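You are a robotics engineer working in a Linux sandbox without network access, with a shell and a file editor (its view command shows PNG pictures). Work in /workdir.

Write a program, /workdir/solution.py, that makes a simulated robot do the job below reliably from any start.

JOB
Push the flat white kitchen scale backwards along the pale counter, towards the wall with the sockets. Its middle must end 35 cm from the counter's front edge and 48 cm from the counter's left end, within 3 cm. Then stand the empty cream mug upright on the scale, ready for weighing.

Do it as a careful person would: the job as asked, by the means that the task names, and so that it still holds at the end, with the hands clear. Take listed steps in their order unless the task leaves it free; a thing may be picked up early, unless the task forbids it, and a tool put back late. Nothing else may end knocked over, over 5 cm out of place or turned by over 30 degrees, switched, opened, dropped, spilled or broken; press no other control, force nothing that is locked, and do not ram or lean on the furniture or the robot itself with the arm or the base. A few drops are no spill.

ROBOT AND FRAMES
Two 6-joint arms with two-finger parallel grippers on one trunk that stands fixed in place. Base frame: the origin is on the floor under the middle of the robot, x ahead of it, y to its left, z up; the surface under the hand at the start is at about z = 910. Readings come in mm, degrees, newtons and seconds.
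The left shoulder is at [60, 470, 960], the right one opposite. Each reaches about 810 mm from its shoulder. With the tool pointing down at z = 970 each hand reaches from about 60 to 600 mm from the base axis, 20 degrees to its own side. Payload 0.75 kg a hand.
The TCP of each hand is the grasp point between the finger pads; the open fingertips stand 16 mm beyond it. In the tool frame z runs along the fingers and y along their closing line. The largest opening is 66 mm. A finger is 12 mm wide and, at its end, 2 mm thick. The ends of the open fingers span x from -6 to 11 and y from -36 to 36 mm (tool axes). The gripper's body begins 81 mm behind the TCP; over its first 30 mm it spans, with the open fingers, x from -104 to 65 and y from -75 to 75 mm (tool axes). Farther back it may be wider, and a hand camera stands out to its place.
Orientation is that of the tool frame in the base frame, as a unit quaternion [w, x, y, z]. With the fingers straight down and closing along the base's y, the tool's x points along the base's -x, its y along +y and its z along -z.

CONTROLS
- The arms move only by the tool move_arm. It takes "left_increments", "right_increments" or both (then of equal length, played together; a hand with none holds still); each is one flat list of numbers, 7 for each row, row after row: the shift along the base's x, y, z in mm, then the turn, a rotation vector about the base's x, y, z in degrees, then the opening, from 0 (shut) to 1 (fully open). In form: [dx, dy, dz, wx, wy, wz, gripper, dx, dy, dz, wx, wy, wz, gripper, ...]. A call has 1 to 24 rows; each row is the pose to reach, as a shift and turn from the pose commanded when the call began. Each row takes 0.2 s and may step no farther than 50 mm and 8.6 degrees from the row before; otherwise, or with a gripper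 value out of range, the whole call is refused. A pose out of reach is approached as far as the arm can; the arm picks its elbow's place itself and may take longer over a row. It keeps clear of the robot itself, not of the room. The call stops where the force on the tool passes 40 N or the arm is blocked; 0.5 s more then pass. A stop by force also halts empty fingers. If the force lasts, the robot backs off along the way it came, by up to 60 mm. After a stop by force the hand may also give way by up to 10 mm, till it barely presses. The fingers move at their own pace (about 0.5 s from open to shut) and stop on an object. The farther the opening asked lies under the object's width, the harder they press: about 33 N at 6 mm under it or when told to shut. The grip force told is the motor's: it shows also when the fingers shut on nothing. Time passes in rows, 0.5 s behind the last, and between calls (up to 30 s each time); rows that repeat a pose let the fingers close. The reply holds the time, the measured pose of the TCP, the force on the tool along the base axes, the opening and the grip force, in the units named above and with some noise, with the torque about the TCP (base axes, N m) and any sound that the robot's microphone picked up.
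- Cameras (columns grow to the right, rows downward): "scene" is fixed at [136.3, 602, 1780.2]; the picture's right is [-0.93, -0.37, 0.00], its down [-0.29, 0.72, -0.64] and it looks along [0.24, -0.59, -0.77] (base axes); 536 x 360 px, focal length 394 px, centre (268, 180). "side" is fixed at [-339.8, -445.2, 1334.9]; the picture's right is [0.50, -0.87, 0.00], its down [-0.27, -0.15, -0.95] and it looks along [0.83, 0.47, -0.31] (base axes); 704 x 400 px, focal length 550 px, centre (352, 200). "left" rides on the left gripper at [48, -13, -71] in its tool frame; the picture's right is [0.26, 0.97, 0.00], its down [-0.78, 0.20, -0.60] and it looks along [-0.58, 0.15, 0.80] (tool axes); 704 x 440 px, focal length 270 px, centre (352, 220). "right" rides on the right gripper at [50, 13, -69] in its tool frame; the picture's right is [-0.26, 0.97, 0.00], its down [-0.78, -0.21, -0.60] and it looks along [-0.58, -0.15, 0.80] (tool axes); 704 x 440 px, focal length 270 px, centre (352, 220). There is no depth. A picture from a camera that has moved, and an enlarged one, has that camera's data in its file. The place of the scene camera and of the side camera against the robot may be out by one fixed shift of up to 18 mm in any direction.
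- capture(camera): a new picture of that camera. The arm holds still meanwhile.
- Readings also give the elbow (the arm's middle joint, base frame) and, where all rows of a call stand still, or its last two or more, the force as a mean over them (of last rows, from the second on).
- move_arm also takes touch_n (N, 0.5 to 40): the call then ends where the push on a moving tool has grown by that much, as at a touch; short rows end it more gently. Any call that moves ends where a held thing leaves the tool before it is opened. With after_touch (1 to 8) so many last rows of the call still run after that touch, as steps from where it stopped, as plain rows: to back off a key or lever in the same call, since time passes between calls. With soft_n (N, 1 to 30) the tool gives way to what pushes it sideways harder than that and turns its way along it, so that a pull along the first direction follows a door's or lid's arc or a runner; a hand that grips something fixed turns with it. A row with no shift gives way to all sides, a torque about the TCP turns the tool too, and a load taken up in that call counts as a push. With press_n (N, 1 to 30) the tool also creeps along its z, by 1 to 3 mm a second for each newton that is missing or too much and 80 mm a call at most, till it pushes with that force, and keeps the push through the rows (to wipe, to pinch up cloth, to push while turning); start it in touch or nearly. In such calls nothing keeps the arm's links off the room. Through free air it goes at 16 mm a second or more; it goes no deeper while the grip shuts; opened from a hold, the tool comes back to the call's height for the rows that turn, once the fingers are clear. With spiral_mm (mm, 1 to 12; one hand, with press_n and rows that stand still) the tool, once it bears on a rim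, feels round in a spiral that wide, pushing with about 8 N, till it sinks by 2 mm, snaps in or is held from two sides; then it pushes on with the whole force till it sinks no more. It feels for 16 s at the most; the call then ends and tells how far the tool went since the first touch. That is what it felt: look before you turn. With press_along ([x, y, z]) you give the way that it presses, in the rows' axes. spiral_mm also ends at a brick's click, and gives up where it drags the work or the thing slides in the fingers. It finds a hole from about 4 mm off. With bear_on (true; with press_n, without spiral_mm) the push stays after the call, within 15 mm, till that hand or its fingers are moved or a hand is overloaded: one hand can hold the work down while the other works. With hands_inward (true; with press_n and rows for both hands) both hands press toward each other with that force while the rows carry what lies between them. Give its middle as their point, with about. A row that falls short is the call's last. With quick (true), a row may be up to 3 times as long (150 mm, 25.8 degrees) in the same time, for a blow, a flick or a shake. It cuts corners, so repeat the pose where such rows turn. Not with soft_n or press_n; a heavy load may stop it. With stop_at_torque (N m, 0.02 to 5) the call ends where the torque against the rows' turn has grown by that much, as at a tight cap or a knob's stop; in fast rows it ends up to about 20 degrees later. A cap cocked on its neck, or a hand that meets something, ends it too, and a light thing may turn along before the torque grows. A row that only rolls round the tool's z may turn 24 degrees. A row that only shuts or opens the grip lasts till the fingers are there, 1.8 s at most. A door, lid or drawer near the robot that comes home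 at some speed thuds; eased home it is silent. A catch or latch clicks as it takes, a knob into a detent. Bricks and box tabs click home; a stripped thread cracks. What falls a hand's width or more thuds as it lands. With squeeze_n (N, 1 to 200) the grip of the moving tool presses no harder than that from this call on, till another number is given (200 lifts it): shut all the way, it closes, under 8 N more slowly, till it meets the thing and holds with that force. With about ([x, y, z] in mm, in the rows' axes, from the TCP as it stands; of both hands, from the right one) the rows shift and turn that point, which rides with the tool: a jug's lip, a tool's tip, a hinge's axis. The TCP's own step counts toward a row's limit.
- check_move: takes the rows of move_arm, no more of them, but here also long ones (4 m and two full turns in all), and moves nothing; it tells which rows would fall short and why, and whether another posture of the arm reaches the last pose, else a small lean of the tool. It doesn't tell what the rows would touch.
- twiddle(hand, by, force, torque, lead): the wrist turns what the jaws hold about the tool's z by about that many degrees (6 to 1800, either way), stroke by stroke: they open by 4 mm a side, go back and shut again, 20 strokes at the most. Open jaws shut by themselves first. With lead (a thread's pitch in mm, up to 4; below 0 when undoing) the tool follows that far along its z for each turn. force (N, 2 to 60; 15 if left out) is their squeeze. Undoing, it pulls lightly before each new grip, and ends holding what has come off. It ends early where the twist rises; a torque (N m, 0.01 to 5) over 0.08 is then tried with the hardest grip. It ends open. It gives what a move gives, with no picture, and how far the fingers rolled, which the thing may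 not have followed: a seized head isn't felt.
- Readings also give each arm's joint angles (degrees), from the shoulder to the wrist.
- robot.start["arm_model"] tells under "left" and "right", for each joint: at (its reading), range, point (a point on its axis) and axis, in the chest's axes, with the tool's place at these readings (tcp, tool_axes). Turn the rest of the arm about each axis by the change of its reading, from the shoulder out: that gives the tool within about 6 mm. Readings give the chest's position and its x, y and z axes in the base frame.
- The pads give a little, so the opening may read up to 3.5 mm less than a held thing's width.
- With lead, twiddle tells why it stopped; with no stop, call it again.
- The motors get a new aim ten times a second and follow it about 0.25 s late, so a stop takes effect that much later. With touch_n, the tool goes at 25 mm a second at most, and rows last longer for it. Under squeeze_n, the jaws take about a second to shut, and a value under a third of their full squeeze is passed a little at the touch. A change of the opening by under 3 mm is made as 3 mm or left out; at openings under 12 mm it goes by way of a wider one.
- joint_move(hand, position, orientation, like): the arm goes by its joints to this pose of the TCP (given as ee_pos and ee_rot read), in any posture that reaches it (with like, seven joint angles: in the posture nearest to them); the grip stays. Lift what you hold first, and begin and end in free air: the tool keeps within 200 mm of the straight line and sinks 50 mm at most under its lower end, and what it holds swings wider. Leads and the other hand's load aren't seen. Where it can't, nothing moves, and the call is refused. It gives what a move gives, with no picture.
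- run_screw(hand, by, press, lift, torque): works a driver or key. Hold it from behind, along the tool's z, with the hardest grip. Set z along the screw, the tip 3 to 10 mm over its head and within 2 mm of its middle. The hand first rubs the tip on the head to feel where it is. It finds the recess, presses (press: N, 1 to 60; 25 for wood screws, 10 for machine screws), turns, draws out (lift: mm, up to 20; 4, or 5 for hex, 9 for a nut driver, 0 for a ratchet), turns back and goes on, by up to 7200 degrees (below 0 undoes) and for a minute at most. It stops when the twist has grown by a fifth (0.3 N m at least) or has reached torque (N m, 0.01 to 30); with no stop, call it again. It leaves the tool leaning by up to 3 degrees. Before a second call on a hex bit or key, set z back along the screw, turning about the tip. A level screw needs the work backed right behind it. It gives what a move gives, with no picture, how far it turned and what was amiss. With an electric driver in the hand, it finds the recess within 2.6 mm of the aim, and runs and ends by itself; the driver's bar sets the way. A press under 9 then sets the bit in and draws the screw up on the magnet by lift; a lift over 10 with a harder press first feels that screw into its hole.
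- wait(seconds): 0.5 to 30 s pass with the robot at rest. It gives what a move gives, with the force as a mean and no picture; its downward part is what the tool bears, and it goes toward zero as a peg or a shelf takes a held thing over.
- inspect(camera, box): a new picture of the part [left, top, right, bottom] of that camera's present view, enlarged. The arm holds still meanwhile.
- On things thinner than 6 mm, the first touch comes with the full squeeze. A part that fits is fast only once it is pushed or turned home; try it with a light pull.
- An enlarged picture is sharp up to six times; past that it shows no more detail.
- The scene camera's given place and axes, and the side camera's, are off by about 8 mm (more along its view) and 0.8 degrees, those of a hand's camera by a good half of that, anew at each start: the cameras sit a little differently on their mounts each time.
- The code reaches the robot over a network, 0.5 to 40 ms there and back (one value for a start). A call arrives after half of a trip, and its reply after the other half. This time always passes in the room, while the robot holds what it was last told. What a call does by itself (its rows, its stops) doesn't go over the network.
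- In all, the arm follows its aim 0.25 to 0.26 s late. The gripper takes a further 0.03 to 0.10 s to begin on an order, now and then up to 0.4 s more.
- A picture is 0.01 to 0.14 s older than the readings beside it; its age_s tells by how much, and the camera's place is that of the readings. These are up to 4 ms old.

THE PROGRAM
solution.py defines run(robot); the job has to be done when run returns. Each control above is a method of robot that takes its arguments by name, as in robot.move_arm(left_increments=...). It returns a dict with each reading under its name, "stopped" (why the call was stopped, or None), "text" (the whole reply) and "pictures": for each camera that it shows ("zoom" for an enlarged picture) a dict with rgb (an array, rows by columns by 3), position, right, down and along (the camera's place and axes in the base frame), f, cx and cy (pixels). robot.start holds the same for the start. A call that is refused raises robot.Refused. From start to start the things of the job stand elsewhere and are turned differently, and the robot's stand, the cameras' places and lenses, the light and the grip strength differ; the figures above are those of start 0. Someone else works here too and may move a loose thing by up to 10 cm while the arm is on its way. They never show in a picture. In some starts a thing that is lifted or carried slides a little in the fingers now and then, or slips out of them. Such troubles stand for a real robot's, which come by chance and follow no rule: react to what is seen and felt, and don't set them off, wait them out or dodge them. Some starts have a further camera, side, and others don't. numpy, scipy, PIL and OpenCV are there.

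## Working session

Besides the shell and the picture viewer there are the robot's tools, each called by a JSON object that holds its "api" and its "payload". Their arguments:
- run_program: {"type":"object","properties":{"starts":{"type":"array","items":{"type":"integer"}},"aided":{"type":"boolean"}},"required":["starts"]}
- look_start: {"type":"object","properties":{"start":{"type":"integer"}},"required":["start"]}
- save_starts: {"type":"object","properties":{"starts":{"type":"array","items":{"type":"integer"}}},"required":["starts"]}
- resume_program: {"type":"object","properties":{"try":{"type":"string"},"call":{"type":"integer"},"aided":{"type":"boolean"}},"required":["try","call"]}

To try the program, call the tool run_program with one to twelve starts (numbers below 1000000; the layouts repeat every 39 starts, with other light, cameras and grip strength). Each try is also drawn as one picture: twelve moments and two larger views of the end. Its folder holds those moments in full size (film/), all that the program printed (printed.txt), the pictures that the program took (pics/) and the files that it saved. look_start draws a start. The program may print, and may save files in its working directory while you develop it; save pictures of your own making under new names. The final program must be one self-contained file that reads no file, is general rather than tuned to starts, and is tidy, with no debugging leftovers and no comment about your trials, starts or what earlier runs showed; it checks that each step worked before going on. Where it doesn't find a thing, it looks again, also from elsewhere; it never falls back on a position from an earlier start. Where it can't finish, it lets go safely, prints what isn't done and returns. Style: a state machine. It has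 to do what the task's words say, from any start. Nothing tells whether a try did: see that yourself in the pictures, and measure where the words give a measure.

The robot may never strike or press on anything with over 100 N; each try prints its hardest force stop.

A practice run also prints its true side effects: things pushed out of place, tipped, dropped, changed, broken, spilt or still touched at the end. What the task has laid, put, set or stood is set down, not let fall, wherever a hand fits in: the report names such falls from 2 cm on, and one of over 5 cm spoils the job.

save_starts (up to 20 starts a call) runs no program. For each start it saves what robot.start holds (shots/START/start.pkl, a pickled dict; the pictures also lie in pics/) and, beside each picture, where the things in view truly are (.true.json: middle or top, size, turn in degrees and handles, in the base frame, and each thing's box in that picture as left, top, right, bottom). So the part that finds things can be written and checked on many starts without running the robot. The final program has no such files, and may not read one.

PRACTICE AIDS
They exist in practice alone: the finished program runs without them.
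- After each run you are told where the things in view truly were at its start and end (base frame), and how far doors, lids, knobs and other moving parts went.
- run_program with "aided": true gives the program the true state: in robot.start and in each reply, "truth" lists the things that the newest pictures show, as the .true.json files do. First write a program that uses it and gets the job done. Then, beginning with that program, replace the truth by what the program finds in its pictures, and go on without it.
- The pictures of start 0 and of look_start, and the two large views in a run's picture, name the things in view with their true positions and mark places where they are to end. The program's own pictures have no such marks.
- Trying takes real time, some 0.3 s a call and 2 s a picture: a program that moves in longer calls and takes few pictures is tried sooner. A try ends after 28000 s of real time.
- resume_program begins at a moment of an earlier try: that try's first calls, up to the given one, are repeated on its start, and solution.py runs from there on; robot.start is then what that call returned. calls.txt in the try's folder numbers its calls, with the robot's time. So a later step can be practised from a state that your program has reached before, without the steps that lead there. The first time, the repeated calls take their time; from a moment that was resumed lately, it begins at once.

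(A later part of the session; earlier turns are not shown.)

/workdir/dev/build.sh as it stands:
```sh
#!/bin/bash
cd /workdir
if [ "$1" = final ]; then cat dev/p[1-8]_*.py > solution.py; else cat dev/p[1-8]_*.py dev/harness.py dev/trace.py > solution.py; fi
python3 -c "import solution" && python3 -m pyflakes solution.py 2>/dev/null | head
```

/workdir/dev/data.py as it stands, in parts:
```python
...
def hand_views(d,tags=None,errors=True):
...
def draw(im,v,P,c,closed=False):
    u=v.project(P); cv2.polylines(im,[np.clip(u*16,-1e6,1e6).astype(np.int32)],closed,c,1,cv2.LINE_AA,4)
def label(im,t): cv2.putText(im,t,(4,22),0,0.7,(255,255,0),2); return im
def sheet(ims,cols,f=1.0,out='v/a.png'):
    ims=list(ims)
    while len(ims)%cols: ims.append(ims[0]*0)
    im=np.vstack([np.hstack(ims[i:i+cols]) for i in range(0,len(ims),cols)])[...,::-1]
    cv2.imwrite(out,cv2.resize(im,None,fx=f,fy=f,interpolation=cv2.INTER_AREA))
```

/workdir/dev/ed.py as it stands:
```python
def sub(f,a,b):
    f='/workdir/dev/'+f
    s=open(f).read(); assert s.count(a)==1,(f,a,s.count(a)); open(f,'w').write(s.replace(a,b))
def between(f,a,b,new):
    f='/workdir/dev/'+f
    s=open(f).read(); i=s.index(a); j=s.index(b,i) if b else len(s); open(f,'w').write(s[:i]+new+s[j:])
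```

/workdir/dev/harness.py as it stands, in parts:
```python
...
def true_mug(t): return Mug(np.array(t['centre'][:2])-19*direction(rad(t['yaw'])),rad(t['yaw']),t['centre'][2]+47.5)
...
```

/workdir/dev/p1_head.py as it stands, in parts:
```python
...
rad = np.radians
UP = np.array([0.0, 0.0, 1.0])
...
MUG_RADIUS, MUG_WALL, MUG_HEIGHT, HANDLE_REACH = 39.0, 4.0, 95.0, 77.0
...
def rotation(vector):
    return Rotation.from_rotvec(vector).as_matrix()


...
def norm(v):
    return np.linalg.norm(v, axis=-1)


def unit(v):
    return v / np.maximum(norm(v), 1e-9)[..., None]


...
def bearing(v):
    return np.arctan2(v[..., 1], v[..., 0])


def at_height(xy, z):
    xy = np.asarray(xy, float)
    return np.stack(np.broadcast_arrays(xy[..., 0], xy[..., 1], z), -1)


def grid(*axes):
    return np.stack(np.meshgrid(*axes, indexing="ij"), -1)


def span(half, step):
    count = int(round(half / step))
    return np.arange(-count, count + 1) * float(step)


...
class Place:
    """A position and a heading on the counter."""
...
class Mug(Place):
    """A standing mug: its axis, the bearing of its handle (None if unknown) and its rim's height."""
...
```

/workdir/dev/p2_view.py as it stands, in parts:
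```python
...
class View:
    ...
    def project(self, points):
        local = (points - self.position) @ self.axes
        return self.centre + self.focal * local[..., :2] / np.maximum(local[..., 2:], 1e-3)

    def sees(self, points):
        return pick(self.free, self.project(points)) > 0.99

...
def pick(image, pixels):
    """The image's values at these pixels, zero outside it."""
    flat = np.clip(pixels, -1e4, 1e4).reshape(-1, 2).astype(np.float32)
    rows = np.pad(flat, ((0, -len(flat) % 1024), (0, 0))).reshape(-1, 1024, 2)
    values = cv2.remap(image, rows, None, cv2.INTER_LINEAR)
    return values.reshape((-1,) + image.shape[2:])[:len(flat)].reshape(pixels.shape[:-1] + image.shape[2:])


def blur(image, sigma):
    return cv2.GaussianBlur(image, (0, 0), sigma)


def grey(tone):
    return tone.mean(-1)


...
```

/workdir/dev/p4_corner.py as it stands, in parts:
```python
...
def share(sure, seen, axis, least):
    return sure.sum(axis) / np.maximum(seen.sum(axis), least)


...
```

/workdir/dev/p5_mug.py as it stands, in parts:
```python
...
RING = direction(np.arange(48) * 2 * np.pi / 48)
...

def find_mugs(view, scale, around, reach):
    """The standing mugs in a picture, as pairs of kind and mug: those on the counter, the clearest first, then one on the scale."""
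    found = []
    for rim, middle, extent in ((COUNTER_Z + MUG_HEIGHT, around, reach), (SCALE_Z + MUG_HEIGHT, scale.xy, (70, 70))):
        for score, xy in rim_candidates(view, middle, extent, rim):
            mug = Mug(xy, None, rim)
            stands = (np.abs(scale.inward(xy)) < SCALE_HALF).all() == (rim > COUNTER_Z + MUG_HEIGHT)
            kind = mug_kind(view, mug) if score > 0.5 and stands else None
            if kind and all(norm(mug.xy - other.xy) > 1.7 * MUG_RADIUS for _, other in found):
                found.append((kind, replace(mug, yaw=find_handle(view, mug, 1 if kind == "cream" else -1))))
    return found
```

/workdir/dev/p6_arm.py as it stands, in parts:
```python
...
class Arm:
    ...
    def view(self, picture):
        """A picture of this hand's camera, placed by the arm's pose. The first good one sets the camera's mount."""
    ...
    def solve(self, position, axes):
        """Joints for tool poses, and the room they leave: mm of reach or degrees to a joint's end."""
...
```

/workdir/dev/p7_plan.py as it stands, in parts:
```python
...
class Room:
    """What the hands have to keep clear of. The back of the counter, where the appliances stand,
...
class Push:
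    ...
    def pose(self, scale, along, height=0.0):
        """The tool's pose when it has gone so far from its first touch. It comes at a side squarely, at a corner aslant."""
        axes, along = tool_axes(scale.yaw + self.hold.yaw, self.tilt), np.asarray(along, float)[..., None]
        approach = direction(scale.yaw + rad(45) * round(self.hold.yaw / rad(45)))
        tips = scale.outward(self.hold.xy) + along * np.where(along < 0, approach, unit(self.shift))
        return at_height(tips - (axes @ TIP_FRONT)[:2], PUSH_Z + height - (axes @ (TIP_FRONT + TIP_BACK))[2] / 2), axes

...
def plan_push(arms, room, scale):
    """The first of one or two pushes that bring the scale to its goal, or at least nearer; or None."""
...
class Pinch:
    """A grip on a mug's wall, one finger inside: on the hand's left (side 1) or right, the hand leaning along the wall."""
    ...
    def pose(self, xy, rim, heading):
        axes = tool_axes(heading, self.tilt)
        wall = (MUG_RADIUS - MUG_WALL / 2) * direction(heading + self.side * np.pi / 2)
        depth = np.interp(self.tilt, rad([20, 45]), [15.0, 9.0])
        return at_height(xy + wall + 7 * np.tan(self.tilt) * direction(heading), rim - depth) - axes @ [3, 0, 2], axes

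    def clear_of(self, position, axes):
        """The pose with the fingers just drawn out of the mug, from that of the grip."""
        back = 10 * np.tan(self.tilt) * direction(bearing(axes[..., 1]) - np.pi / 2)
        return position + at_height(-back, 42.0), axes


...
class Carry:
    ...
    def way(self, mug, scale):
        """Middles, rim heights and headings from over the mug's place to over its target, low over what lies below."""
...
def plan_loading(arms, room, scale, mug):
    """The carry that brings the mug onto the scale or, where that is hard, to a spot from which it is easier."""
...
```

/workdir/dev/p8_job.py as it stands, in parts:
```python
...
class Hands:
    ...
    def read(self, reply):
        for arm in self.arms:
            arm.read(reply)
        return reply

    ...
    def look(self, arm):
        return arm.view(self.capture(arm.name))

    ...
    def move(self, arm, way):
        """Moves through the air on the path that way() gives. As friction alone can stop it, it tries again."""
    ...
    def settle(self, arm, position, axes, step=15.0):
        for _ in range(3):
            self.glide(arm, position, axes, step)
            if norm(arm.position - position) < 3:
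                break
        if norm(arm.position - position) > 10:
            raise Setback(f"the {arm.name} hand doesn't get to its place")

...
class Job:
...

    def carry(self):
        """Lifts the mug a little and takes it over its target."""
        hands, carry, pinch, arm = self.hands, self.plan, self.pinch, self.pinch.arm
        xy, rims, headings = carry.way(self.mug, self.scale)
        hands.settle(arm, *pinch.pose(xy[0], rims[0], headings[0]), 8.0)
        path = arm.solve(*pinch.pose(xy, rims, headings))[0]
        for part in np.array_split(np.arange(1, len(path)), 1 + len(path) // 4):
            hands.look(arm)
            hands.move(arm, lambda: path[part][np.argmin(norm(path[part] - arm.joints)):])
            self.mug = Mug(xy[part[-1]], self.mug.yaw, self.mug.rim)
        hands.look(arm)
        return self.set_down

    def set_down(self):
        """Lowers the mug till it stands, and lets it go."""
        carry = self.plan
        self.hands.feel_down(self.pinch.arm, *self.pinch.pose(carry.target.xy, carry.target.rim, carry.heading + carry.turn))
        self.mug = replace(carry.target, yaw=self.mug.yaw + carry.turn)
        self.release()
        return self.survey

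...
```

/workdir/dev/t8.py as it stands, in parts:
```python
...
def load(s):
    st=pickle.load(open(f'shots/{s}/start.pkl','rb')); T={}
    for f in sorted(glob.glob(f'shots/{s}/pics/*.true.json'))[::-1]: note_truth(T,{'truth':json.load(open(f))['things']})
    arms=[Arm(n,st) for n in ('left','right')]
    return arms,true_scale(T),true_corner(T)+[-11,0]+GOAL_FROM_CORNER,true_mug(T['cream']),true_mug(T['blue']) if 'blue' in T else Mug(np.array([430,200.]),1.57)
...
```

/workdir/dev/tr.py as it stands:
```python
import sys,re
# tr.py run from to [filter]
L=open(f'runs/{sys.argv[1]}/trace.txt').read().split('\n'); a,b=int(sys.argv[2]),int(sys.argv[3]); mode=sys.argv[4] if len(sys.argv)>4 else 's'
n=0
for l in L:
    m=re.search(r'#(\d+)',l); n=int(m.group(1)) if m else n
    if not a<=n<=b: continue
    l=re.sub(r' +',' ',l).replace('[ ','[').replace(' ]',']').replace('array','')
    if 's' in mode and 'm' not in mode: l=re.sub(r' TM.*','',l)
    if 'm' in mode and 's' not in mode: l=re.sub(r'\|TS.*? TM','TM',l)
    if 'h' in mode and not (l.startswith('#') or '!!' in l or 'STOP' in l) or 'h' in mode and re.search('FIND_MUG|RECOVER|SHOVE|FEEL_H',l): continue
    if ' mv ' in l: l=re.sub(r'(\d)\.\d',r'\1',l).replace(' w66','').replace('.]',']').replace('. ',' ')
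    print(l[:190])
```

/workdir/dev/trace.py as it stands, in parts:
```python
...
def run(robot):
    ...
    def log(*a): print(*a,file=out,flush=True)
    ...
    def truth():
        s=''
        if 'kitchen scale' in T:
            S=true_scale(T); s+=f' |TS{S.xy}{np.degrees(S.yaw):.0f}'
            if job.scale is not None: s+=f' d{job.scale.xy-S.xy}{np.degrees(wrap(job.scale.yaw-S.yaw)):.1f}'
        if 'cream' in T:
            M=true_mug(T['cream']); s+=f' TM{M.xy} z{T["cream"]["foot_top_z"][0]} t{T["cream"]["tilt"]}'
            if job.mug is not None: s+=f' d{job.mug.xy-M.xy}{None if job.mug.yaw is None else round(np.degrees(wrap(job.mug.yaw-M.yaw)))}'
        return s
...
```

```bash
cd /workdir && cat dev/t30.py dev/show.py dev/data.py; ls runs | tail -30; python3 dev/tr.py 012_start6 0 400 m | sed -n '/PICK_UP/,/SURVEY/p' | cut -c1-200
```

```text
import sys,re,glob,numpy as np
for f in sorted(sum([glob.glob(f'runs/{r}_*/trace.txt') for r in sys.argv[1:]],[])):
    L=re.sub(r'\[ +','[',open(f).read()).split('\n'); st=None
    for l in L:
        if l.startswith('#'):
            if st=='CARRY': print(f.split('/')[1][:12].ljust(12),' '.join(seq))
            st=l.split()[2]; seq=[]; z=None
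        elif st=='CARRY':
            m=re.search(r' at\[(.*?)\].* w(\S+)',l)
            if m: z=float(m.group(1).split()[2]); w=m.group(2)
            m=re.search(r'TM\[.*?\] z(\S+) t(\d+)',l)
            if m and z: seq.append(f'{float(m.group(1))-910:.0f}/{z-float(m.group(1)):.0f}t{m.group(2)}')
# show.py cols scale run:call,call ...
import sys,pickle,cv2,numpy as np
ims=[]
for a in sys.argv[3:]:
    d,ns=a.split(':'); L=[x for x in pickle.load(open(f'runs/{d}/log.pkl','rb')) if x[0]!='mark']
    for n in ns.split(','):
        im=np.ascontiguousarray(list(L[int(n)][2]['pictures'].values())[0]['rgb'][...,::-1]); im=cv2.resize(im,(704,440))
        cv2.putText(im,f'{d} {n}',(4,24),0,0.8,(0,255,255),2); ims.append(im)
c=int(sys.argv[1]); f=float(sys.argv[2])
while len(ims)%c: ims.append(ims[0]*0)
cv2.imwrite('v/a.png',cv2.resize(np.vstack([np.hstack(ims[i:i+c]) for i in range(0,len(ims),c)]),None,fx=f,fy=f,interpolation=cv2.INTER_AREA))
import pickle,glob,json,sys,time
sys.path.insert(0,'dev')
exec(''.join(open(f).read() for f in sorted(glob.glob('dev/p[1-7]_*.py'))+['dev/harness.py']))
def hand_views(d,tags=None,errors=True):
    L=pickle.load(open(d+'/log.pkl','rb')); s=L[0][2]
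    arms={n:Arm(n,s) for n in('left','right')}
    truth={}; tag=None; n=-1
    for name,k,r in L:
        if name=='mark':
            tag=k['tag']
            for x,e in k.get('errors',{}).items():
                if errors and isinstance(e,tuple): arms[x].shift,arms[x].twist=e
        else: n+=1
        if 'left_ee_pos' in r:
            for a in arms.values(): a.read(r)
        note_truth(truth,r)
        if name=='capture' and k['camera'] in arms:
            a=arms[k['camera']]; p=r['pictures'][a.name]; v=a.view(p); a.n=n
            if tags is not None and tag not in tags: continue
            yield tag,a,v,np.ascontiguousarray(p['rgb']).copy(),dict(truth)
def draw(im,v,P,c,closed=False):
    u=v.project(P); cv2.polylines(im,[np.clip(u*16,-1e6,1e6).astype(np.int32)],closed,c,1,cv2.LINE_AA,4)
def label(im,t): cv2.putText(im,t,(4,22),0,0.7,(255,255,0),2); return im
def sheet(ims,cols,f=1.0,out='v/a.png'):
    ims=list(ims)
    while len(ims)%cols: ims.append(ims[0]*0)
    im=np.vstack([np.hstack(ims[i:i+cols]) for i in range(0,len(ims),cols)])[...,::-1]
    cv2.imwrite(out,cv2.resize(im,None,fx=f,fy=f,interpolation=cv2.INTER_AREA))
008_start4
008_start7
008_start8
009_start0
009_start2
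009_start3
010_start13
010_start14
010_start19
010_start2
010_start3
010_start7
011_start1
011_start11
011_start14
011_start17
011_start3
011_start7
012_start10
012_start12
012_start13
012_start15
012_start19
012_start2
012_start4
012_start5
012_start6
012_start7
012_start8
012_start9
#52 68s PICK_UP right s1 t36 h54 turn-12 to[625.2 -161.8]1023.0 TM[331.2 -35.4] z910.0 t0 d[2.8 -7.7]2
 #53 mv l at[262 478 1120] err[-7 -1 -9] F[8 -2 10] w65 
 #54 mv r at[267 -42 1089] err[-1 2 -3] F[-5 -14 -5] w65 
 #55 pic right TM[331.2 -35.4] z910.0 t0 d[2.8 -7.7]2
 trust r dP[0. -0. -3.7] dA[1.7 6.2 -0.] tw[1.7 6.2 -0.] tcp[0. -0. -3.7] calTrue
 #56 mv r at[299 -5 1038] err[1 -1 -0] F[-4 -11 -0] w65 
 #57 pic right TM[331.2 -35.4] z910.0 t0 d[-2.5 10.3]2
 trust r dP[0. -0. 0.1] dA[0.8 0.2 0.] tw[2.5 6.3 0.] tcp[0. -0. -3.6] calTrue
 #58 mv r at[301 2 994] err[-2 -0 -2] F[1 1 6] w65 
 #59 mv r at[303 3 997] err[0 0 0] F[-6 -15 -4] w65 
#60 84s CARRY TM[334. -32.7] z910.0 t0 d[-4.5 8.9]-5
 #61 mv r at[302 2 1004] err[-0 -0 -10] F[1 1 -13] w6 
 #62 mv r at[303 3 1014] err[-0 0 -0] F[0 2 -12] w6 
 #63 pic right TM[331. -30.7] z924.0 t1 d[-1.5 6.9]-5
 #64 mv r at[365 -29 1019] err[-0 -1 5] F[-10 -14 -6] w5 
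 #65 pic right TM[395. -57.7] z916.0 t7 d[-4.6 2.]-5
 #66 mv r at[412 -50 1015] err[0 0 -0] F[-12 -16 -7] w5 
 #67 pic right TM[441. -79.] z912.0 t7 d[-4.9 -0.6]-3
 #68 mv r at[459 -73 1030] err[1 -0 -1] F[-15 -12 -8] w5 
 #69 pic right TM[488.1 -102.3] z928.0 t8 d[-6.2 -1.]-1
 #70 mv r at[507 -92 1031] err[-0 0 -1] F[-16 -13 -10] w5 
 #71 pic right TM[535.1 -121.] z929.0 t8 d[-5.4 -1.8]0
 #72 mv r at[556 -113 1030] err[-0 -1 -2] F[-13 -9 -5] w5 
 #73 pic right TM[583.2 -141.4] z928.0 t9 d[-5.7 -1.]2
 #74 mv r at[605 -128 1030] err[0 1 -1] F[-25 -14 -12] w5 
 #75 pic right TM[633.2 -157.] z930.0 t9 d[-8. -4.8]3
#75 94s SET_DOWN TM[633.2 -157.] z930.0 t9 d[-8. -4.8]3
 #76 mv r at[605 -129 1026] err[-0 1 -0] F[27 17 5] w5 
 #77 mv r at[604 -130 1025] err[-0 0 6] F[24 17 7] w5 
 #78 mv r at[604 -129 1025] err[-1 1 13] F[21 14 8] w5 
 #79 mv r at[603 -129 1025] err[-0 0 -0] F[16 11 -0] w5 
 #81 mv r at[601 -139 1069] err[1 -2 2] F[-0 2 -9] w65 
#81 102s SURVEY TM[638. -155.7] z928.0 t0 d[-12.8 -6.2]-14
```

```bash
cd /workdir && python3 dev/show.py 2 0.8 012_start6:63,65,67,75 && python3 dev/t30.py 011 012
```

```text
011_start1   27/82t0 18/83t1 19/83t1
011_start1   12/85t1 13/86t2 11/85t1
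011_start1   18/88t2 15/89t2 22/88t2 37/88t2 38/88t2 35/89t2 32/90t2
011_start11  8/94t6 8/96t8 17/96t9 28/98t9 27/97t9 26/98t9 23/98t9
011_start14  19/89t1 16/90t2 18/90t3 36/89t3 36/88t3 36/87t4 37/86t4
011_start17  14/92t2 14/92t2 18/93t1 27/94t1 28/94t1 28/95t2 25/96t2
011_start3   19/89t2 19/89t1 24/90t0 32/90t0 32/91t1 30/92t1 29/93t1
012_start10  16/82t1 15/83t1 17/82t1 18/82t1
012_start10  22/88t3 13/87t1 32/87t2 41/87t2 37/86t2 37/86t3 36/86t3
012_start12  14/90t2 20/90t2 30/90t1 30/91t1 28/92t1 29/92t2
012_start13  18/88t2 9/89t3 14/87t2
012_start13  13/86t2 18/84t0 13/85t1 15/84t0
012_start13  13/93t6 11/94t7 33/95t8 27/94t8 26/96t9 26/96t9
012_start15  14/86t1 20/86t1 30/87t1 41/87t2 33/86t1 33/86t1 33/86t2
012_start19  14/87t2 19/87t4 25/87t4 34/86t4 34/86t5 34/87t5 33/87t6
012_start2   12/87t2 14/86t2 12/86t2
012_start2   8/94t3 8/93t2 21/93t3 31/93t3 31/93t3 30/92t3 28/92t3
012_start4   11/96t2 7/96t2 10/97t2 23/99t3 26/98t2 28/100t3 24/99t3 25/100t3
012_start5   20/86t4 16/86t3 24/87t4 37/87t4 34/87t4 34/87t4 33/88t4
012_start6   14/90t1 6/103t7 2/103t7 18/103t8 19/102t8 18/102t9 20/101t9
012_start7   15/89t2 12/90t1 15/91t2 32/91t1 36/90t1 31/92t1 29/93t1
012_start8   16/82t2 13/81t2 19/82t2
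012_start8   18/86t0 21/86t0 36/86t0 42/87t1 38/86t1 36/86t1
012_start9   14/88t1 28/89t1 30/92t4 32/92t4 28/93t4 27/92t4
```

View /workdir/v/a.png

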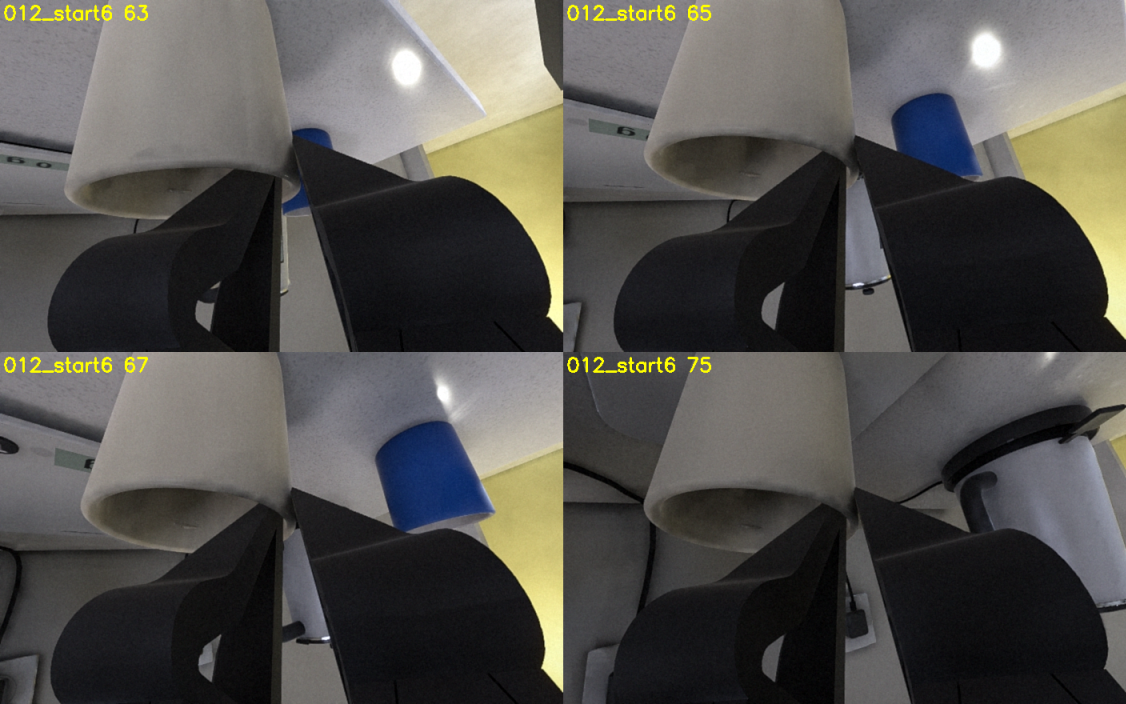

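```bash
cd /workdir && cat > dev/t31.py <<'EOF'
exec(open('dev/data.py').read())
def slide(first, now, mug):
    """How much lower a pinched mug's foot hangs now than in a first picture of the same hand, taken as it stood."""
    points = at_height(mug.xy + np.array([26, 31, 35, 39, 43])[:, None, None] * RING, mug.rim).reshape(-1, 3)
    points = np.concatenate([points, at_height(mug.xy + MUG_RADIUS * RING, mug.rim - np.array([[-4], [4], [9]])).reshape(-1, 3)])
    points = points[first.sees(points)]
    def relief(view, points):
        return pick((blur(view.tone, 2.0) - blur(view.tone, 10.0)), first.project(points)).reshape(points.shape[:-2] + (-1,))
    axis = first.closing
    shifts = grid(span(12, 2), np.arange(-3.0, 24, 1.5)).reshape(-1, 2) @ [np.cross(axis, UP), -UP]
    tilts = rad(span(14, 2))
    moved = first.pivot + shifts[:, None, None] + (points - first.pivot) @ rotation(tilts[:, None] * axis).swapaxes(1, 2)
    scores = unit(relief(now, moved)) @ unit(relief(first, points))
    i, j = np.unravel_index(np.argmax(scores), scores.shape)
    return -shifts[i, 2], shifts[i]@np.cross(axis,UP), np.degrees(tilts[j]), scores[i, j]
for d in sorted(sum([glob.glob(f'runs/{r}_*') for r in sys.argv[1:]],[])):
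    last=None; out=[]
    for tag,a,v,rgb,T in hand_views(d):
        if tag=='carry':
            M=true_mug(T['cream']); foot=T['cream']['foot_top_z'][0]
            if last!='carry':
                if out: print(d[5:].ljust(12),' '.join(out))
                out=[]
                first=v; first.closing=a.axes[:,1]; h0=a.position[2]-foot
                side=np.sign((a.position[:2]-M.xy)@a.axes[:2,1]); tilt=np.arccos(-a.axes[2,2]); hd=bearing(a.axes[:,1])-np.pi/2
                P,A=Pinch(a,side,tilt).pose(np.zeros(2),0.0,hd)
                mug=Mug(a.position[:2]-P[:2],None,a.position[2]-P[2]); out.append(f't{np.degrees(tilt):.0f}')
            else:
                t=time.time(); s=slide(first,v,mug)
                out.append(f'{a.position[2]-foot-h0:.0f}:[{s[0]:.0f},{s[1]:.0f},{s[2]:.0f},{s[3]*100:.0f}]')
        last=tag
    if out: print(d[5:].ljust(12),' '.join(out))
print(time.time()-t)
EOF
python3 dev/t31.py 011 012
```

```text
011_start1   t6 2:[-0,0,0,83] 3:[-0,0,0,84]
011_start1   t6 3:[-0,0,0,98] 2:[-0,0,0,97]
011_start1   t39 -0:[2,0,2,46] -1:[2,6,-2,47] -1:[2,0,2,61] -1:[2,0,0,54] -0:[-0,0,-4,53] 1:[-0,0,0,48]
011_start11  t39 3:[-0,2,-2,74] 3:[-0,2,-2,63] 4:[-3,2,-4,51] 4:[-3,2,-4,42] 4:[-2,4,-4,39] 4:[-3,2,-4,47]
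011_start14  t47 -1:[-0,0,0,91] -2:[-0,0,0,87] -3:[10,6,6,76] -4:[10,6,6,76] -5:[12,12,8,77] -6:[12,12,8,73]
011_start17  t45 -1:[-2,6,6,58] -0:[-0,0,0,58] 1:[-0,0,0,55] 1:[-0,2,0,63] 2:[-0,0,0,54] 2:[-3,4,-4,41]
011_start3   t43 1:[-0,0,0,77] 1:[-0,0,0,74] 2:[-0,0,0,70] 2:[-0,0,0,72] 4:[-0,0,0,74] 5:[-0,0,0,66]
012_start10  t6 -0:[-0,0,0,52] -1:[-0,0,0,53] -1:[-0,0,0,50]
012_start10  t39 -1:[2,2,2,79] -1:[2,6,-2,73] -1:[-0,2,-2,67] -2:[2,2,0,69] -2:[2,2,2,48] -2:[2,2,0,68]
012_start12  t36 -1:[16,-12,14,50] -1:[-0,-2,0,59] -1:[-0,0,0,56] 1:[-0,0,0,58] 1:[-0,0,0,59]
012_start13  t6 3:[-0,0,0,89] 1:[-0,0,0,83]
012_start13  t5 -3:[-0,0,0,79] -2:[-0,0,0,69] -4:[-0,0,2,61]
012_start13  t40 1:[-0,0,-2,93] 2:[-0,0,-2,88] 1:[-0,0,-2,88] 3:[-0,0,-2,83] 3:[-0,0,-2,71]
012_start15  t33 -1:[-0,0,0,79] -1:[-0,0,0,72] -0:[-0,0,0,69] -2:[2,-2,4,56] -2:[-0,0,0,64] -2:[-3,8,-10,59]
012_start19  t33 -3:[4,10,0,54] -3:[-0,0,0,83] -4:[-0,0,0,65] -3:[-0,0,0,64] -3:[-0,0,0,64] -3:[-0,0,0,61]
012_start2   t6 1:[-0,0,0,76] 1:[-0,0,0,84]
012_start2   t37 -1:[-0,0,0,71] -1:[-0,0,0,48] -1:[-0,0,0,55] -1:[-0,0,0,56] -2:[-0,0,0,50] -2:[-0,0,0,46]
012_start4   t44 2:[-0,0,0,86] 3:[-0,0,0,87] 5:[-0,0,0,88] 4:[-0,-2,-4,71] 6:[-0,0,0,87] 5:[-0,0,0,88] 6:[-0,0,0,87]
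012_start5   t36 1:[-0,0,0,94] 2:[-0,0,0,78] 2:[-0,0,0,74] 2:[-0,0,0,73] 2:[-0,0,0,71] 3:[2,6,-2,54]
012_start6   t35 13:[3,0,-4,47] 13:[4,2,-4,46] 13:[8,4,-4,49] 12:[2,-4,2,36] 12:[3,0,6,39] 11:[4,4,-6,38]
012_start7   t39 -0:[-0,0,0,92] 1:[-0,0,0,89] 1:[-0,0,0,92] 0:[-0,0,0,84] 2:[-0,0,0,81] 3:[-0,0,0,70]
012_start8   t16 -0:[4,6,-2,52] 1:[-0,0,0,59]
012_start8   t38 0:[-0,0,0,78] 0:[-0,0,0,89] 1:[-0,0,0,78] 1:[-0,0,0,62] 1:[-0,0,0,68]
012_start9   t33 -1:[-0,-2,0,65] 3:[2,0,0,69] 3:[2,0,0,60] 3:[2,0,0,65] 3:[2,-2,2,47]
0.07211780548095703
```

```bash
cd /workdir && cat > dev/t32.py <<'EOF'
import sys,glob,pickle,re
for d in sorted(sum([glob.glob(f'runs/{r}_*') for r in sys.argv[1:]],[])):
    L=[x for x in pickle.load(open(d+'/log.pkl','rb')) if x[0]=='move_arm']
    out=[]
    for n,k,r in L:
        for a in('left','right'):
            if a+'_increments' in k:
                if k[a+'_increments'][6]==0: out.append(f'{r[a+"_width"]}')
                elif out: print(d[5:].ljust(12),' '.join(out)); out=[]
EOF
python3 dev/t32.py 011 012
```

```text
011_start1   4.4 4.4 4.4 4.4 4.4 4.4 4.4 4.4 4.3 4.4 4.3
011_start1   5.0 5.0 5.0 5.0 5.0 5.0 5.0 5.1 5.1
011_start1   7.6 7.4 7.4 7.4 7.4 7.4 7.4 7.3 7.3 7.3 7.3 7.3 7.3 7.3 7.3
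011_start11  7.0 6.3 5.9 5.5 5.5 5.0 5.0 5.0 5.0 5.0 5.0 5.0 5.0
011_start14  8.4 8.4 8.4 8.4 8.4 8.4 8.4 8.4 8.4 8.4 8.4 8.4 8.4 8.2 8.2
011_start17  6.4 5.8 5.8 5.8 5.8 5.8 5.8 5.8 5.8 5.8 5.8 5.8 5.8
011_start3   7.8 7.5 7.5 7.5 7.5 7.5 7.5 7.5 7.5 7.5 7.5 7.5 7.5 7.5
012_start10  5.1 4.9 4.9 4.9 4.9 4.9 4.9 4.9 4.9 4.9 4.9
012_start10  7.0 7.0 7.0 7.0 7.0 7.0 7.0 7.0 7.0 7.0 7.0 7.0 7.0 7.0 6.8 6.8
012_start12  6.9 6.8 6.8 6.8 6.8 6.8 6.8 6.8 6.8 6.8 6.8 6.8 6.8
012_start13  4.8 5.0 5.0 5.0 5.0 5.0 5.0 5.0 5.0
012_start13  5.0 5.0 5.0 5.0 5.0 5.0 5.0 5.0 5.0 5.0 5.0
012_start13  8.0 7.4 7.2 7.0 6.8 6.8 6.8 6.8 6.6 6.6 6.6 6.6 6.6
012_start15  5.4 5.4 5.4 5.4 5.4 5.4 5.4 5.4 5.4 5.4 5.4 5.4 5.3 5.3 5.3
012_start19  5.8 5.5 5.5 5.5 5.2 5.2 5.2 5.2 5.2 5.2 5.2 5.2 5.2 4.9
012_start2   3.9 3.9 3.9 3.9 3.9 3.9 3.9 3.9 3.9 3.8 3.8
012_start2   5.6 5.5 5.5 5.5 5.5 5.5 5.5 5.5 5.5 5.5 5.5 5.5 5.5
012_start4   5.8 5.8 5.8 5.8 5.7 5.7 5.7 5.7 5.7 5.7 5.7 5.7 5.8 5.8
012_start5   6.8 6.2 6.2 6.2 6.2 6.2 6.0 6.0 6.0 6.0 6.0 6.0 6.0 6.0 6.0
012_start6   6.2 6.2 6.2 5.1 5.1 5.1 5.1 5.1 5.1 5.1 5.1 5.1 5.1
012_start7   7.3 6.6 6.6 6.6 6.6 6.6 6.6 6.6 6.6 6.6 6.6 6.6 6.6
012_start8   3.8 3.8 3.8 3.8 3.8 3.8 3.8 3.8 3.8
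012_start8   8.0 8.0 8.0 8.0 8.0 8.0 8.0 8.0 8.0 8.0 8.0 8.0 8.0
012_start9   6.5 6.5 6.5 6.5 6.1 6.1 6.1 6.1 6.1 6.1 6.1 6.1
```

```bash
cd /workdir && cat > dev/t33.py <<'EOF'
exec(open('dev/data.py').read())
ims=[]
for d in sys.argv[1:]:
    last=None; seq=[]
    for tag,a,v,rgb,T in hand_views('runs/'+d):
        if tag=='carry':
            M=true_mug(T['cream'])
            if last!='carry':
                seq=[]
                first=v
                side=np.sign((a.position[:2]-M.xy)@a.axes[:2,1]); tilt=np.arccos(-a.axes[2,2]); hd=bearing(a.axes[:,1])-np.pi/2
                P,A=Pinch(a,side,tilt).pose(np.zeros(2),0.0,hd)
                mug=Mug(a.position[:2]-P[:2],None,a.position[2]-P[2])
            rgb=np.clip(rgb*1.5,0,255).astype(np.uint8)
            draw(rgb,first,at_height(mug.xy+39*RING,mug.rim),(255,0,0),True)
            draw(rgb,first,at_height(mug.xy+39*RING,mug.rim-13),(0,255,0),True)
            seq.append(label(rgb,f'{d} {a.n} t{np.degrees(tilt):.0f}'))
        last=tag
    ims+=[seq[0],seq[len(seq)//2],seq[-1]]
sheet(ims,3,0.62)
EOF
python3 dev/t33.py 012_start6 011_start14 012_start13 011_start11
```

```text
(no output)
```

View /workdir/v/a.png

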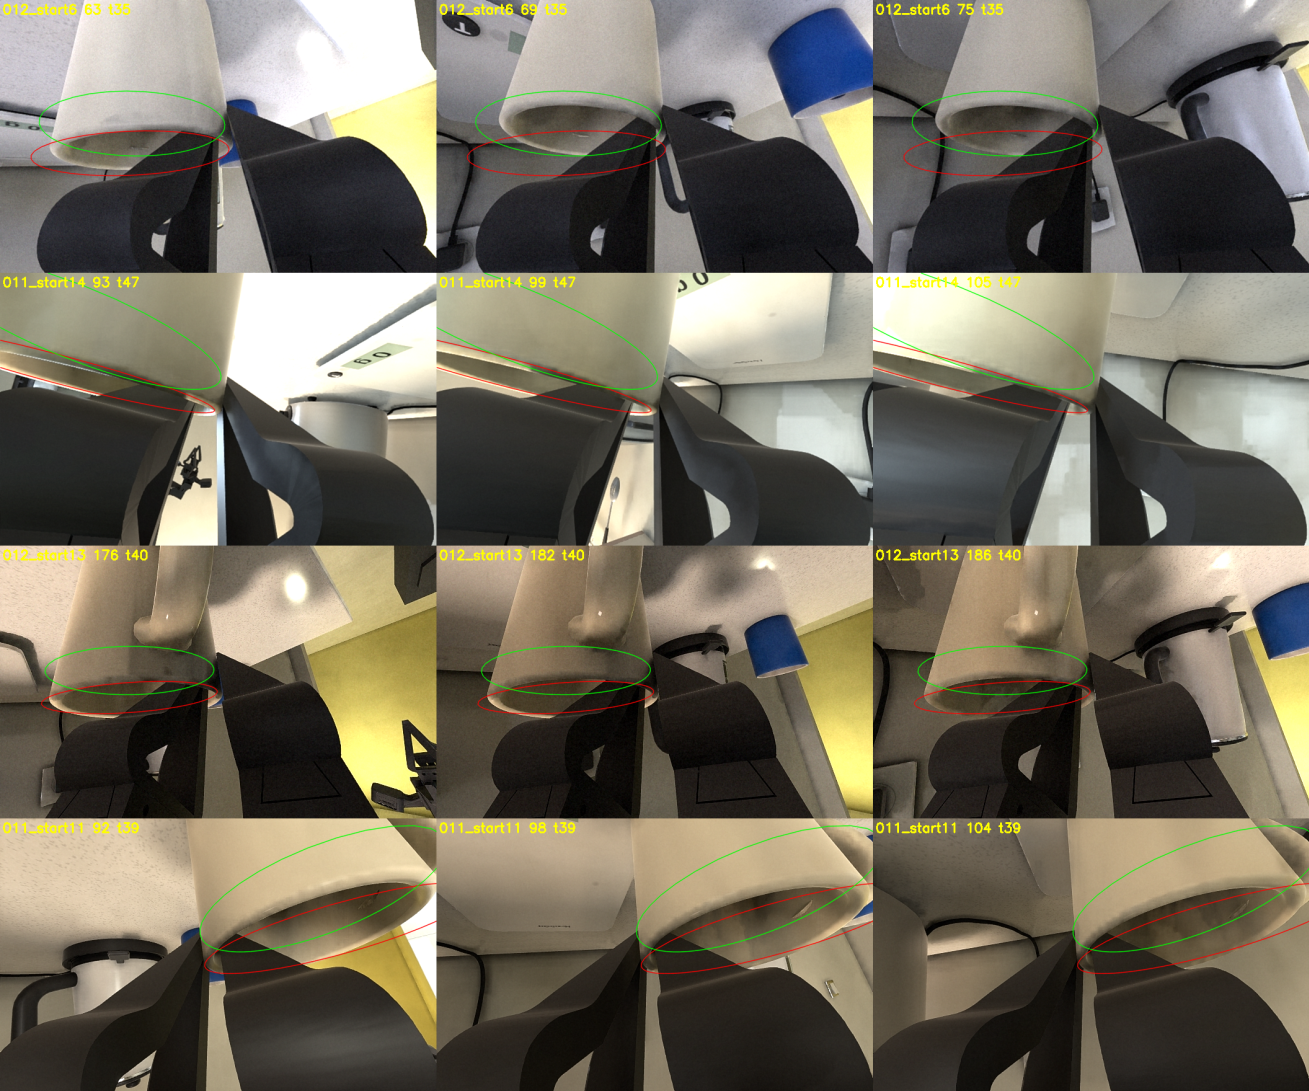

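```bash
cd /workdir && cat > dev/t31.py <<'EOF'
exec(open('dev/data.py').read())
def droop(view, mug):
    """How much lower than it should a held mug's near lip shows, light against the shade inside."""
    near = RING[((view.position[:2] - mug.xy - MUG_RADIUS * RING) * RING).sum(1) > 0]
    drops = np.arange(-6.0, 21.0, 0.5)
    lips = at_height(mug.xy + (MUG_RADIUS - MUG_WALL / 2) * near, mug.rim - drops[:, None])
    outside, inside = (pick(grey(blur(view.tone, 1.5)), view.project(lips + offset * UP)) for offset in (-1.5, 1.5))
    seen = view.sees(lips + 3 * UP)
    score = blur(share(np.clip(outside - inside, -0.25, 0.25) * seen, seen, 1, 5)[None], 2.0)[0]
    return drops[np.argmax(score)], score.max()
for d in sorted(sum([glob.glob(f'runs/{r}_*') for r in sys.argv[1:]],[])):
    last=None; out=[]
    for tag,a,v,rgb,T in hand_views(d):
        if tag=='carry':
            M=true_mug(T['cream']); foot=T['cream']['foot_top_z'][0]
            if last!='carry':
                if out: print(d[5:].ljust(12),' '.join(out))
                out=[]
                side=np.sign((a.position[:2]-M.xy)@a.axes[:2,1]); tilt=np.arccos(-a.axes[2,2]); out.append(f't{np.degrees(tilt):.0f}')
            hd=bearing(a.axes[:,1])-np.pi/2
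            P,A=Pinch(a,side,tilt).pose(np.zeros(2),0.0,hd)
            mug=Mug(a.position[:2]-P[:2],None,a.position[2]-P[2])
            s=droop(v,mug)
            out.append(f'{mug.rim-95-foot:.0f}:[{s[0]:.0f},{s[1]*100:.0f}]')
        last=tag
    if out: print(d[5:].ljust(12),' '.join(out))
EOF
python3 dev/t31.py 011 012
```

```text
011_start1   t6 -2:[4,18] 0:[2,18] 1:[2,14]
011_start1   t6 1:[-6,21] 4:[-6,21] 3:[-6,21]
011_start1   t39 1:[15,11] 1:[1,11] -0:[4,8] 0:[0,9] -0:[0,6] 1:[-0,9] 1:[-1,9]
011_start11  t39 6:[4,21] 8:[4,23] 8:[4,20] 10:[4,18] 9:[4,18] 10:[4,19] 10:[4,19]
011_start14  t47 2:[-4,7] 1:[6,5] 1:[6,7] -1:[-4,13] -2:[4,9] -3:[-4,17] -4:[3,10]
011_start17  t45 4:[3,21] 3:[3,15] 4:[1,14] 4:[1,14] 4:[1,12] 5:[0,10] 6:[1,12]
011_start3   t43 -1:[0,11] -0:[-0,11] 1:[0,12] 2:[2,7] 2:[0,8] 3:[-0,9] 4:[-1,11]
012_start10  t6 1:[-2,18] 0:[-2,18] -0:[-2,20] -0:[-2,19]
012_start10  t39 0:[-2,9] -1:[-2,12] -1:[-2,11] -1:[-1,11] -2:[-2,10] -2:[-2,11] -2:[-2,11]
012_start12  t36 4:[0,15] 3:[1,14] 3:[2,10] 4:[0,10] 5:[1,11] 5:[0,14]
012_start13  t6 4:[0,19] 6:[0,19] 5:[0,19]
012_start13  t5 5:[5,14] 2:[5,18] 3:[5,18] 2:[6,19]
012_start13  t40 4:[2,11] 5:[3,12] 7:[3,12] 6:[3,14] 7:[4,14] 8:[2,17]
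012_start15  t33 1:[-1,12] -0:[-0,10] 0:[-2,12] 1:[0,13] -1:[-0,11] -1:[0,5] -0:[-2,8]
012_start19  t33 4:[-1,15] 1:[1,14] 1:[-1,12] -0:[0,14] 0:[2,11] 0:[-0,11] 1:[-0,13]
012_start2   t6 3:[3,22] 4:[4,22] 4:[4,21]
012_start2   t37 7:[4,14] 5:[4,11] 6:[3,13] 5:[4,16] 6:[5,12] 5:[4,8] 5:[3,10]
012_start4   t44 5:[5,14] 7:[5,14] 8:[5,19] 10:[6,14] 8:[4,19] 11:[6,14] 10:[5,21] 10:[4,14]
012_start5   t36 -2:[-2,14] -1:[-2,12] -1:[-2,12] 0:[-0,12] -0:[-3,11] 0:[-2,11] 0:[-3,12]
012_start6   t35 3:[1,13] 16:[11,18] 16:[11,16] 16:[12,18] 15:[10,17] 15:[10,20] 14:[12,12]
012_start7   t39 2:[-2,13] 2:[-1,12] 3:[1,12] 3:[1,11] 2:[0,15] 4:[0,14] 5:[0,12]
012_start8   t16 -1:[-4,10] -2:[-6,18] -1:[-4,15]
012_start8   t38 -2:[-4,18] -2:[-2,20] -2:[-3,20] -1:[-2,18] -2:[-2,17] -1:[-2,21]
012_start9   t33 3:[0,13] 2:[1,15] 6:[3,12] 6:[4,11] 6:[5,11] 6:[3,15]
```

```bash
cd /workdir && cat > /tmp/e1.py <<'EOF'
import sys; sys.path.insert(0,'dev')
from ed import *
sub('dev/p5_mug.py','''def find_mugs(view''','''def mug_droop(view, mug):
    """How much lower than it should a held mug hangs, from its near lip, which shows light against the shade inside."""
    near = RING[((view.position[:2] - mug.xy - MUG_RADIUS * RING) * RING).sum(1) > 0]
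    drops = np.arange(-6.0, 21.0, 0.5)
    lips = at_height(mug.xy + (MUG_RADIUS - MUG_WALL / 2) * near, mug.rim - drops[:, None])
    outside, inside = (pick(grey(blur(view.tone, 1.5)), view.project(lips + offset * UP)) for offset in (-1.5, 1.5))
    seen = view.sees(lips + 3 * UP)
    score = blur(share(np.clip(outside - inside, -0.25, 0.25) * seen, seen, 1, 5)[None], 2.0)[0]
    return drops[np.argmax(score)] if score.max() > 0.06 else 0.0


def find_mugs(view''')
sub('dev/p7_plan.py','''    def clear_of(self, position, axes):''','''    def held(self):
        """The mug where it should hang in the hand as that stands now."""
        middle = self.arm.position - self.pose(np.zeros(2), 0.0, bearing(self.arm.axes[:, 1]) - np.pi / 2)[0]
        return Mug(middle[:2], None, middle[2])

    def clear_of(self, position, axes):''')
between('dev/p8_job.py','    def carry(self):','    def set_down(self):','''    def carry(self):
        """Lifts the mug a little and takes it over its target in stages, higher once it has slid in the fingers."""
        hands, pinch, arm = self.hands, self.pinch, self.pinch.arm
        xy, rims, headings = self.plan.way(self.mug, self.scale)
        hands.settle(arm, *pinch.pose(xy[0], rims[0], headings[0]), 8.0)
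        for part in np.array_split(np.arange(1, len(xy)), 1 + len(xy) // 4):
            lift = np.clip(1.3 * mug_droop(hands.look(arm), pinch.held()), 0, 14)
            path = arm.solve(*pinch.pose(xy[part], rims[part] + lift, headings[part]))[0]
            self.mug = replace(self.mug, xy=xy[part].mean(0))
            hands.move(arm, lambda: path[np.argmin(norm(path - arm.joints)):])
        return self.set_down

''')
EOF
cat dev/ed.py; python3 /tmp/e1.py; sed -n '/def carry/,/def release/p' dev/p8_job.py; cat dev/t8.py
```

```text
def sub(f,a,b):
    f='/workdir/dev/'+f
    s=open(f).read(); assert s.count(a)==1,(f,a,s.count(a)); open(f,'w').write(s.replace(a,b))
def between(f,a,b,new):
    f='/workdir/dev/'+f
    s=open(f).read(); i=s.index(a); j=s.index(b,i) if b else len(s); open(f,'w').write(s[:i]+new+s[j:])
    def carry(self):
        """Lifts the mug a little and takes it over its target."""
        hands, carry, pinch, arm = self.hands, self.plan, self.pinch, self.pinch.arm
        xy, rims, headings = carry.way(self.mug, self.scale)
        hands.settle(arm, *pinch.pose(xy[0], rims[0], headings[0]), 8.0)
        path = arm.solve(*pinch.pose(xy, rims, headings))[0]
        for part in np.array_split(np.arange(1, len(path)), 1 + len(path) // 4):
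            hands.look(arm)
            hands.move(arm, lambda: path[part][np.argmin(norm(path[part] - arm.joints)):])
            self.mug = Mug(xy[part[-1]], self.mug.yaw, self.mug.rim)
        hands.look(arm)
        return self.set_down

    def set_down(self):
        """Lowers the mug till it stands, and lets it go."""
        carry = self.plan
        self.hands.feel_down(self.pinch.arm, *self.pinch.pose(carry.target.xy, carry.target.rim, carry.heading + carry.turn))
        self.mug = replace(carry.target, yaw=self.mug.yaw + carry.turn)
        self.release()
        return self.survey

    def release(self):
exec(open('dev/data.py').read())
def load(s):
    st=pickle.load(open(f'shots/{s}/start.pkl','rb')); T={}
    for f in sorted(glob.glob(f'shots/{s}/pics/*.true.json'))[::-1]: note_truth(T,{'truth':json.load(open(f))['things']})
    arms=[Arm(n,st) for n in ('left','right')]
    return arms,true_scale(T),true_corner(T)+[-11,0]+GOAL_FROM_CORNER,true_mug(T['cream']),true_mug(T['blue']) if 'blue' in T else Mug(np.array([430,200.]),1.57)
if __name__=='__main__':
  for s in range(20):
    arms,S,G,M,B=load(s); out=f'{s} {G-S.xy}'; t=time.time()
    for i in range(3):
        if norm(G-S.xy)<14: break
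        p=plan_push(arms,Room(G,(M,B)),S)
        if p is None: out+=' NONE'; break
        cl=Room(G,(M,B)).clearance(placed(p.arm.hull(),*p.pose(S,np.linspace(-22,norm(p.shift),10)))).min()
        out+=f' | {p.arm.name[0]} h{np.degrees(p.hold.yaw):.0f} t{np.degrees(p.tilt):.0f} {np.round(p.shift)} c{cl:.0f}'; S=Place(S.xy+p.shift,S.yaw)
    t1=time.time(); c=plan_loading(arms,Room(G,(B,)),Place(G),M)
    out+=' || '+(f'{c.pinch.arm.name[0]} s{c.pinch.side} t{np.degrees(c.pinch.tilt):.0f} h{np.degrees(c.heading):.0f} turn{np.degrees(c.turn):.0f} off{norm(c.target.xy-G):.0f} sp{c.pinch.arm.solve(*c.pinch.pose(M.xy,M.rim+17,c.heading))[1]:.0f},{c.pinch.arm.solve(*c.pinch.pose(c.target.xy,c.target.rim+17,c.heading+c.turn))[1]:.0f} G{G[1]:.0f} {c.cost:.1f}' if c else 'NONE')
    print(out,round(t1-t,1),round(time.time()-t1,1))Traceback (most recent call last):
  File "/tmp/e1.py", line 3, in <module>
    sub('dev/p5_mug.py','''def find_mugs(view''','''def mug_droop(view, mug):
    ~~~^^^^^^^^^^^^^^^^^^^^^^^^^^^^^^^^^^^^^^^^^^^^^^^^^^^^^^^^^^^^^^^^^^^^^^
        """How much lower than it should a held mug hangs, from its near lip, which shows light against the shade inside."""
        ^^^^^^^^^^^^^^^^^^^^^^^^^^^^^^^^^^^^^^^^^^^^^^^^^^^^^^^^^^^^^^^^^^^^^^^^^^^^^^^^^^^^^^^^^^^^^^^^^^^^^^^^^^^^^^^^^^^^
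    ...<8 lines>...
    
    
    def find_mugs(view''')
    ^^^^^^^^^^^^^^^^^^^^^^
  File "/workdir/dev/ed.py", line 3, in sub
    s=open(f).read(); assert s.count(a)==1,(f,a,s.count(a)); open(f,'w').write(s.replace(a,b))
      ~~~~^^^
FileNotFoundError: [Errno 2] No such file or directory: '/workdir/dev/dev/p5_mug.py'
```

```bash
cd /workdir && sed -i "s#'dev/p#'p#" /tmp/e1.py && python3 /tmp/e1.py && cat > dev/t34.py <<'EOF'
exec(open('dev/t8.py').read().split("if __name__")[0])
# planner with the whole layout shifted along the counter
for dy in map(int,sys.argv[1:]):
  bad=[];n=0
  for s in range(20):
    arms,S,G,M,B=load(s); d=np.array([0,dy-G[1]]); G=G+d; S=Place(S.xy+d,S.yaw); M=replace(M,xy=M.xy+d); B=replace(B,xy=B.xy+d)
    out=''
    for i in range(4):
        if norm(G-S.xy)<14: break
        p=plan_push(arms,Room(G,(M,B)),S)
        if p is None: out+=f' NOPUSH{i}'; break
        S=Place(S.xy+p.shift,S.yaw)
    c=plan_loading(arms,Room(G,(B,)),Place(G),M)
    if not c: out+=' NOCARRY'
    bad.append(f'{s}:{out}' if out else f'{c.pinch.arm.name[0]}{np.degrees(c.pinch.tilt):.0f}{"" if c.target.rim>1010 else "*"}')
  print(dy,' '.join(bad),flush=True)
EOF
for y in -80 -30 20 120 -230; do python3 dev/t34.py $y > /tmp/t34_$y.txt 2>&1 & done; wait; cat /tmp/t34_*.txt; nproc
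```

```text
-230 r30 1: NOPUSH0 r30 r30 r30 r30 r30 r30 r39 r30 r33 r30 r30 r30 r30 r30 r30 r30 r30 r30
-30 r48 1: NOPUSH0 l6* r48 l6* r48 r48 l6* l12* l6* l6* l6* r48 l6* r48 l6* r48 r48 r48 r48
-80 r45 1: NOPUSH0 l6* r45 l6* r45 r45 r45 l12* l6* l6* r45 r45 13: NOPUSH0 r45 r45 r45 r45 r45 r45
120 l39 1: NOPUSH0 l39 l39 l39 l39 l39 l39 l39 l39 l39 l39 l39 l39 l39 l39 l39 l39 l39 l39
20 l48 1: NOPUSH0 l48 l48 l48 l48 l48 l48 l48 l48 l48 l48 l48 l48 l48 l48 l48 l48 l48 l48
2
```

```bash
cd /workdir && dev/build.sh
```

```text
(no output)
```

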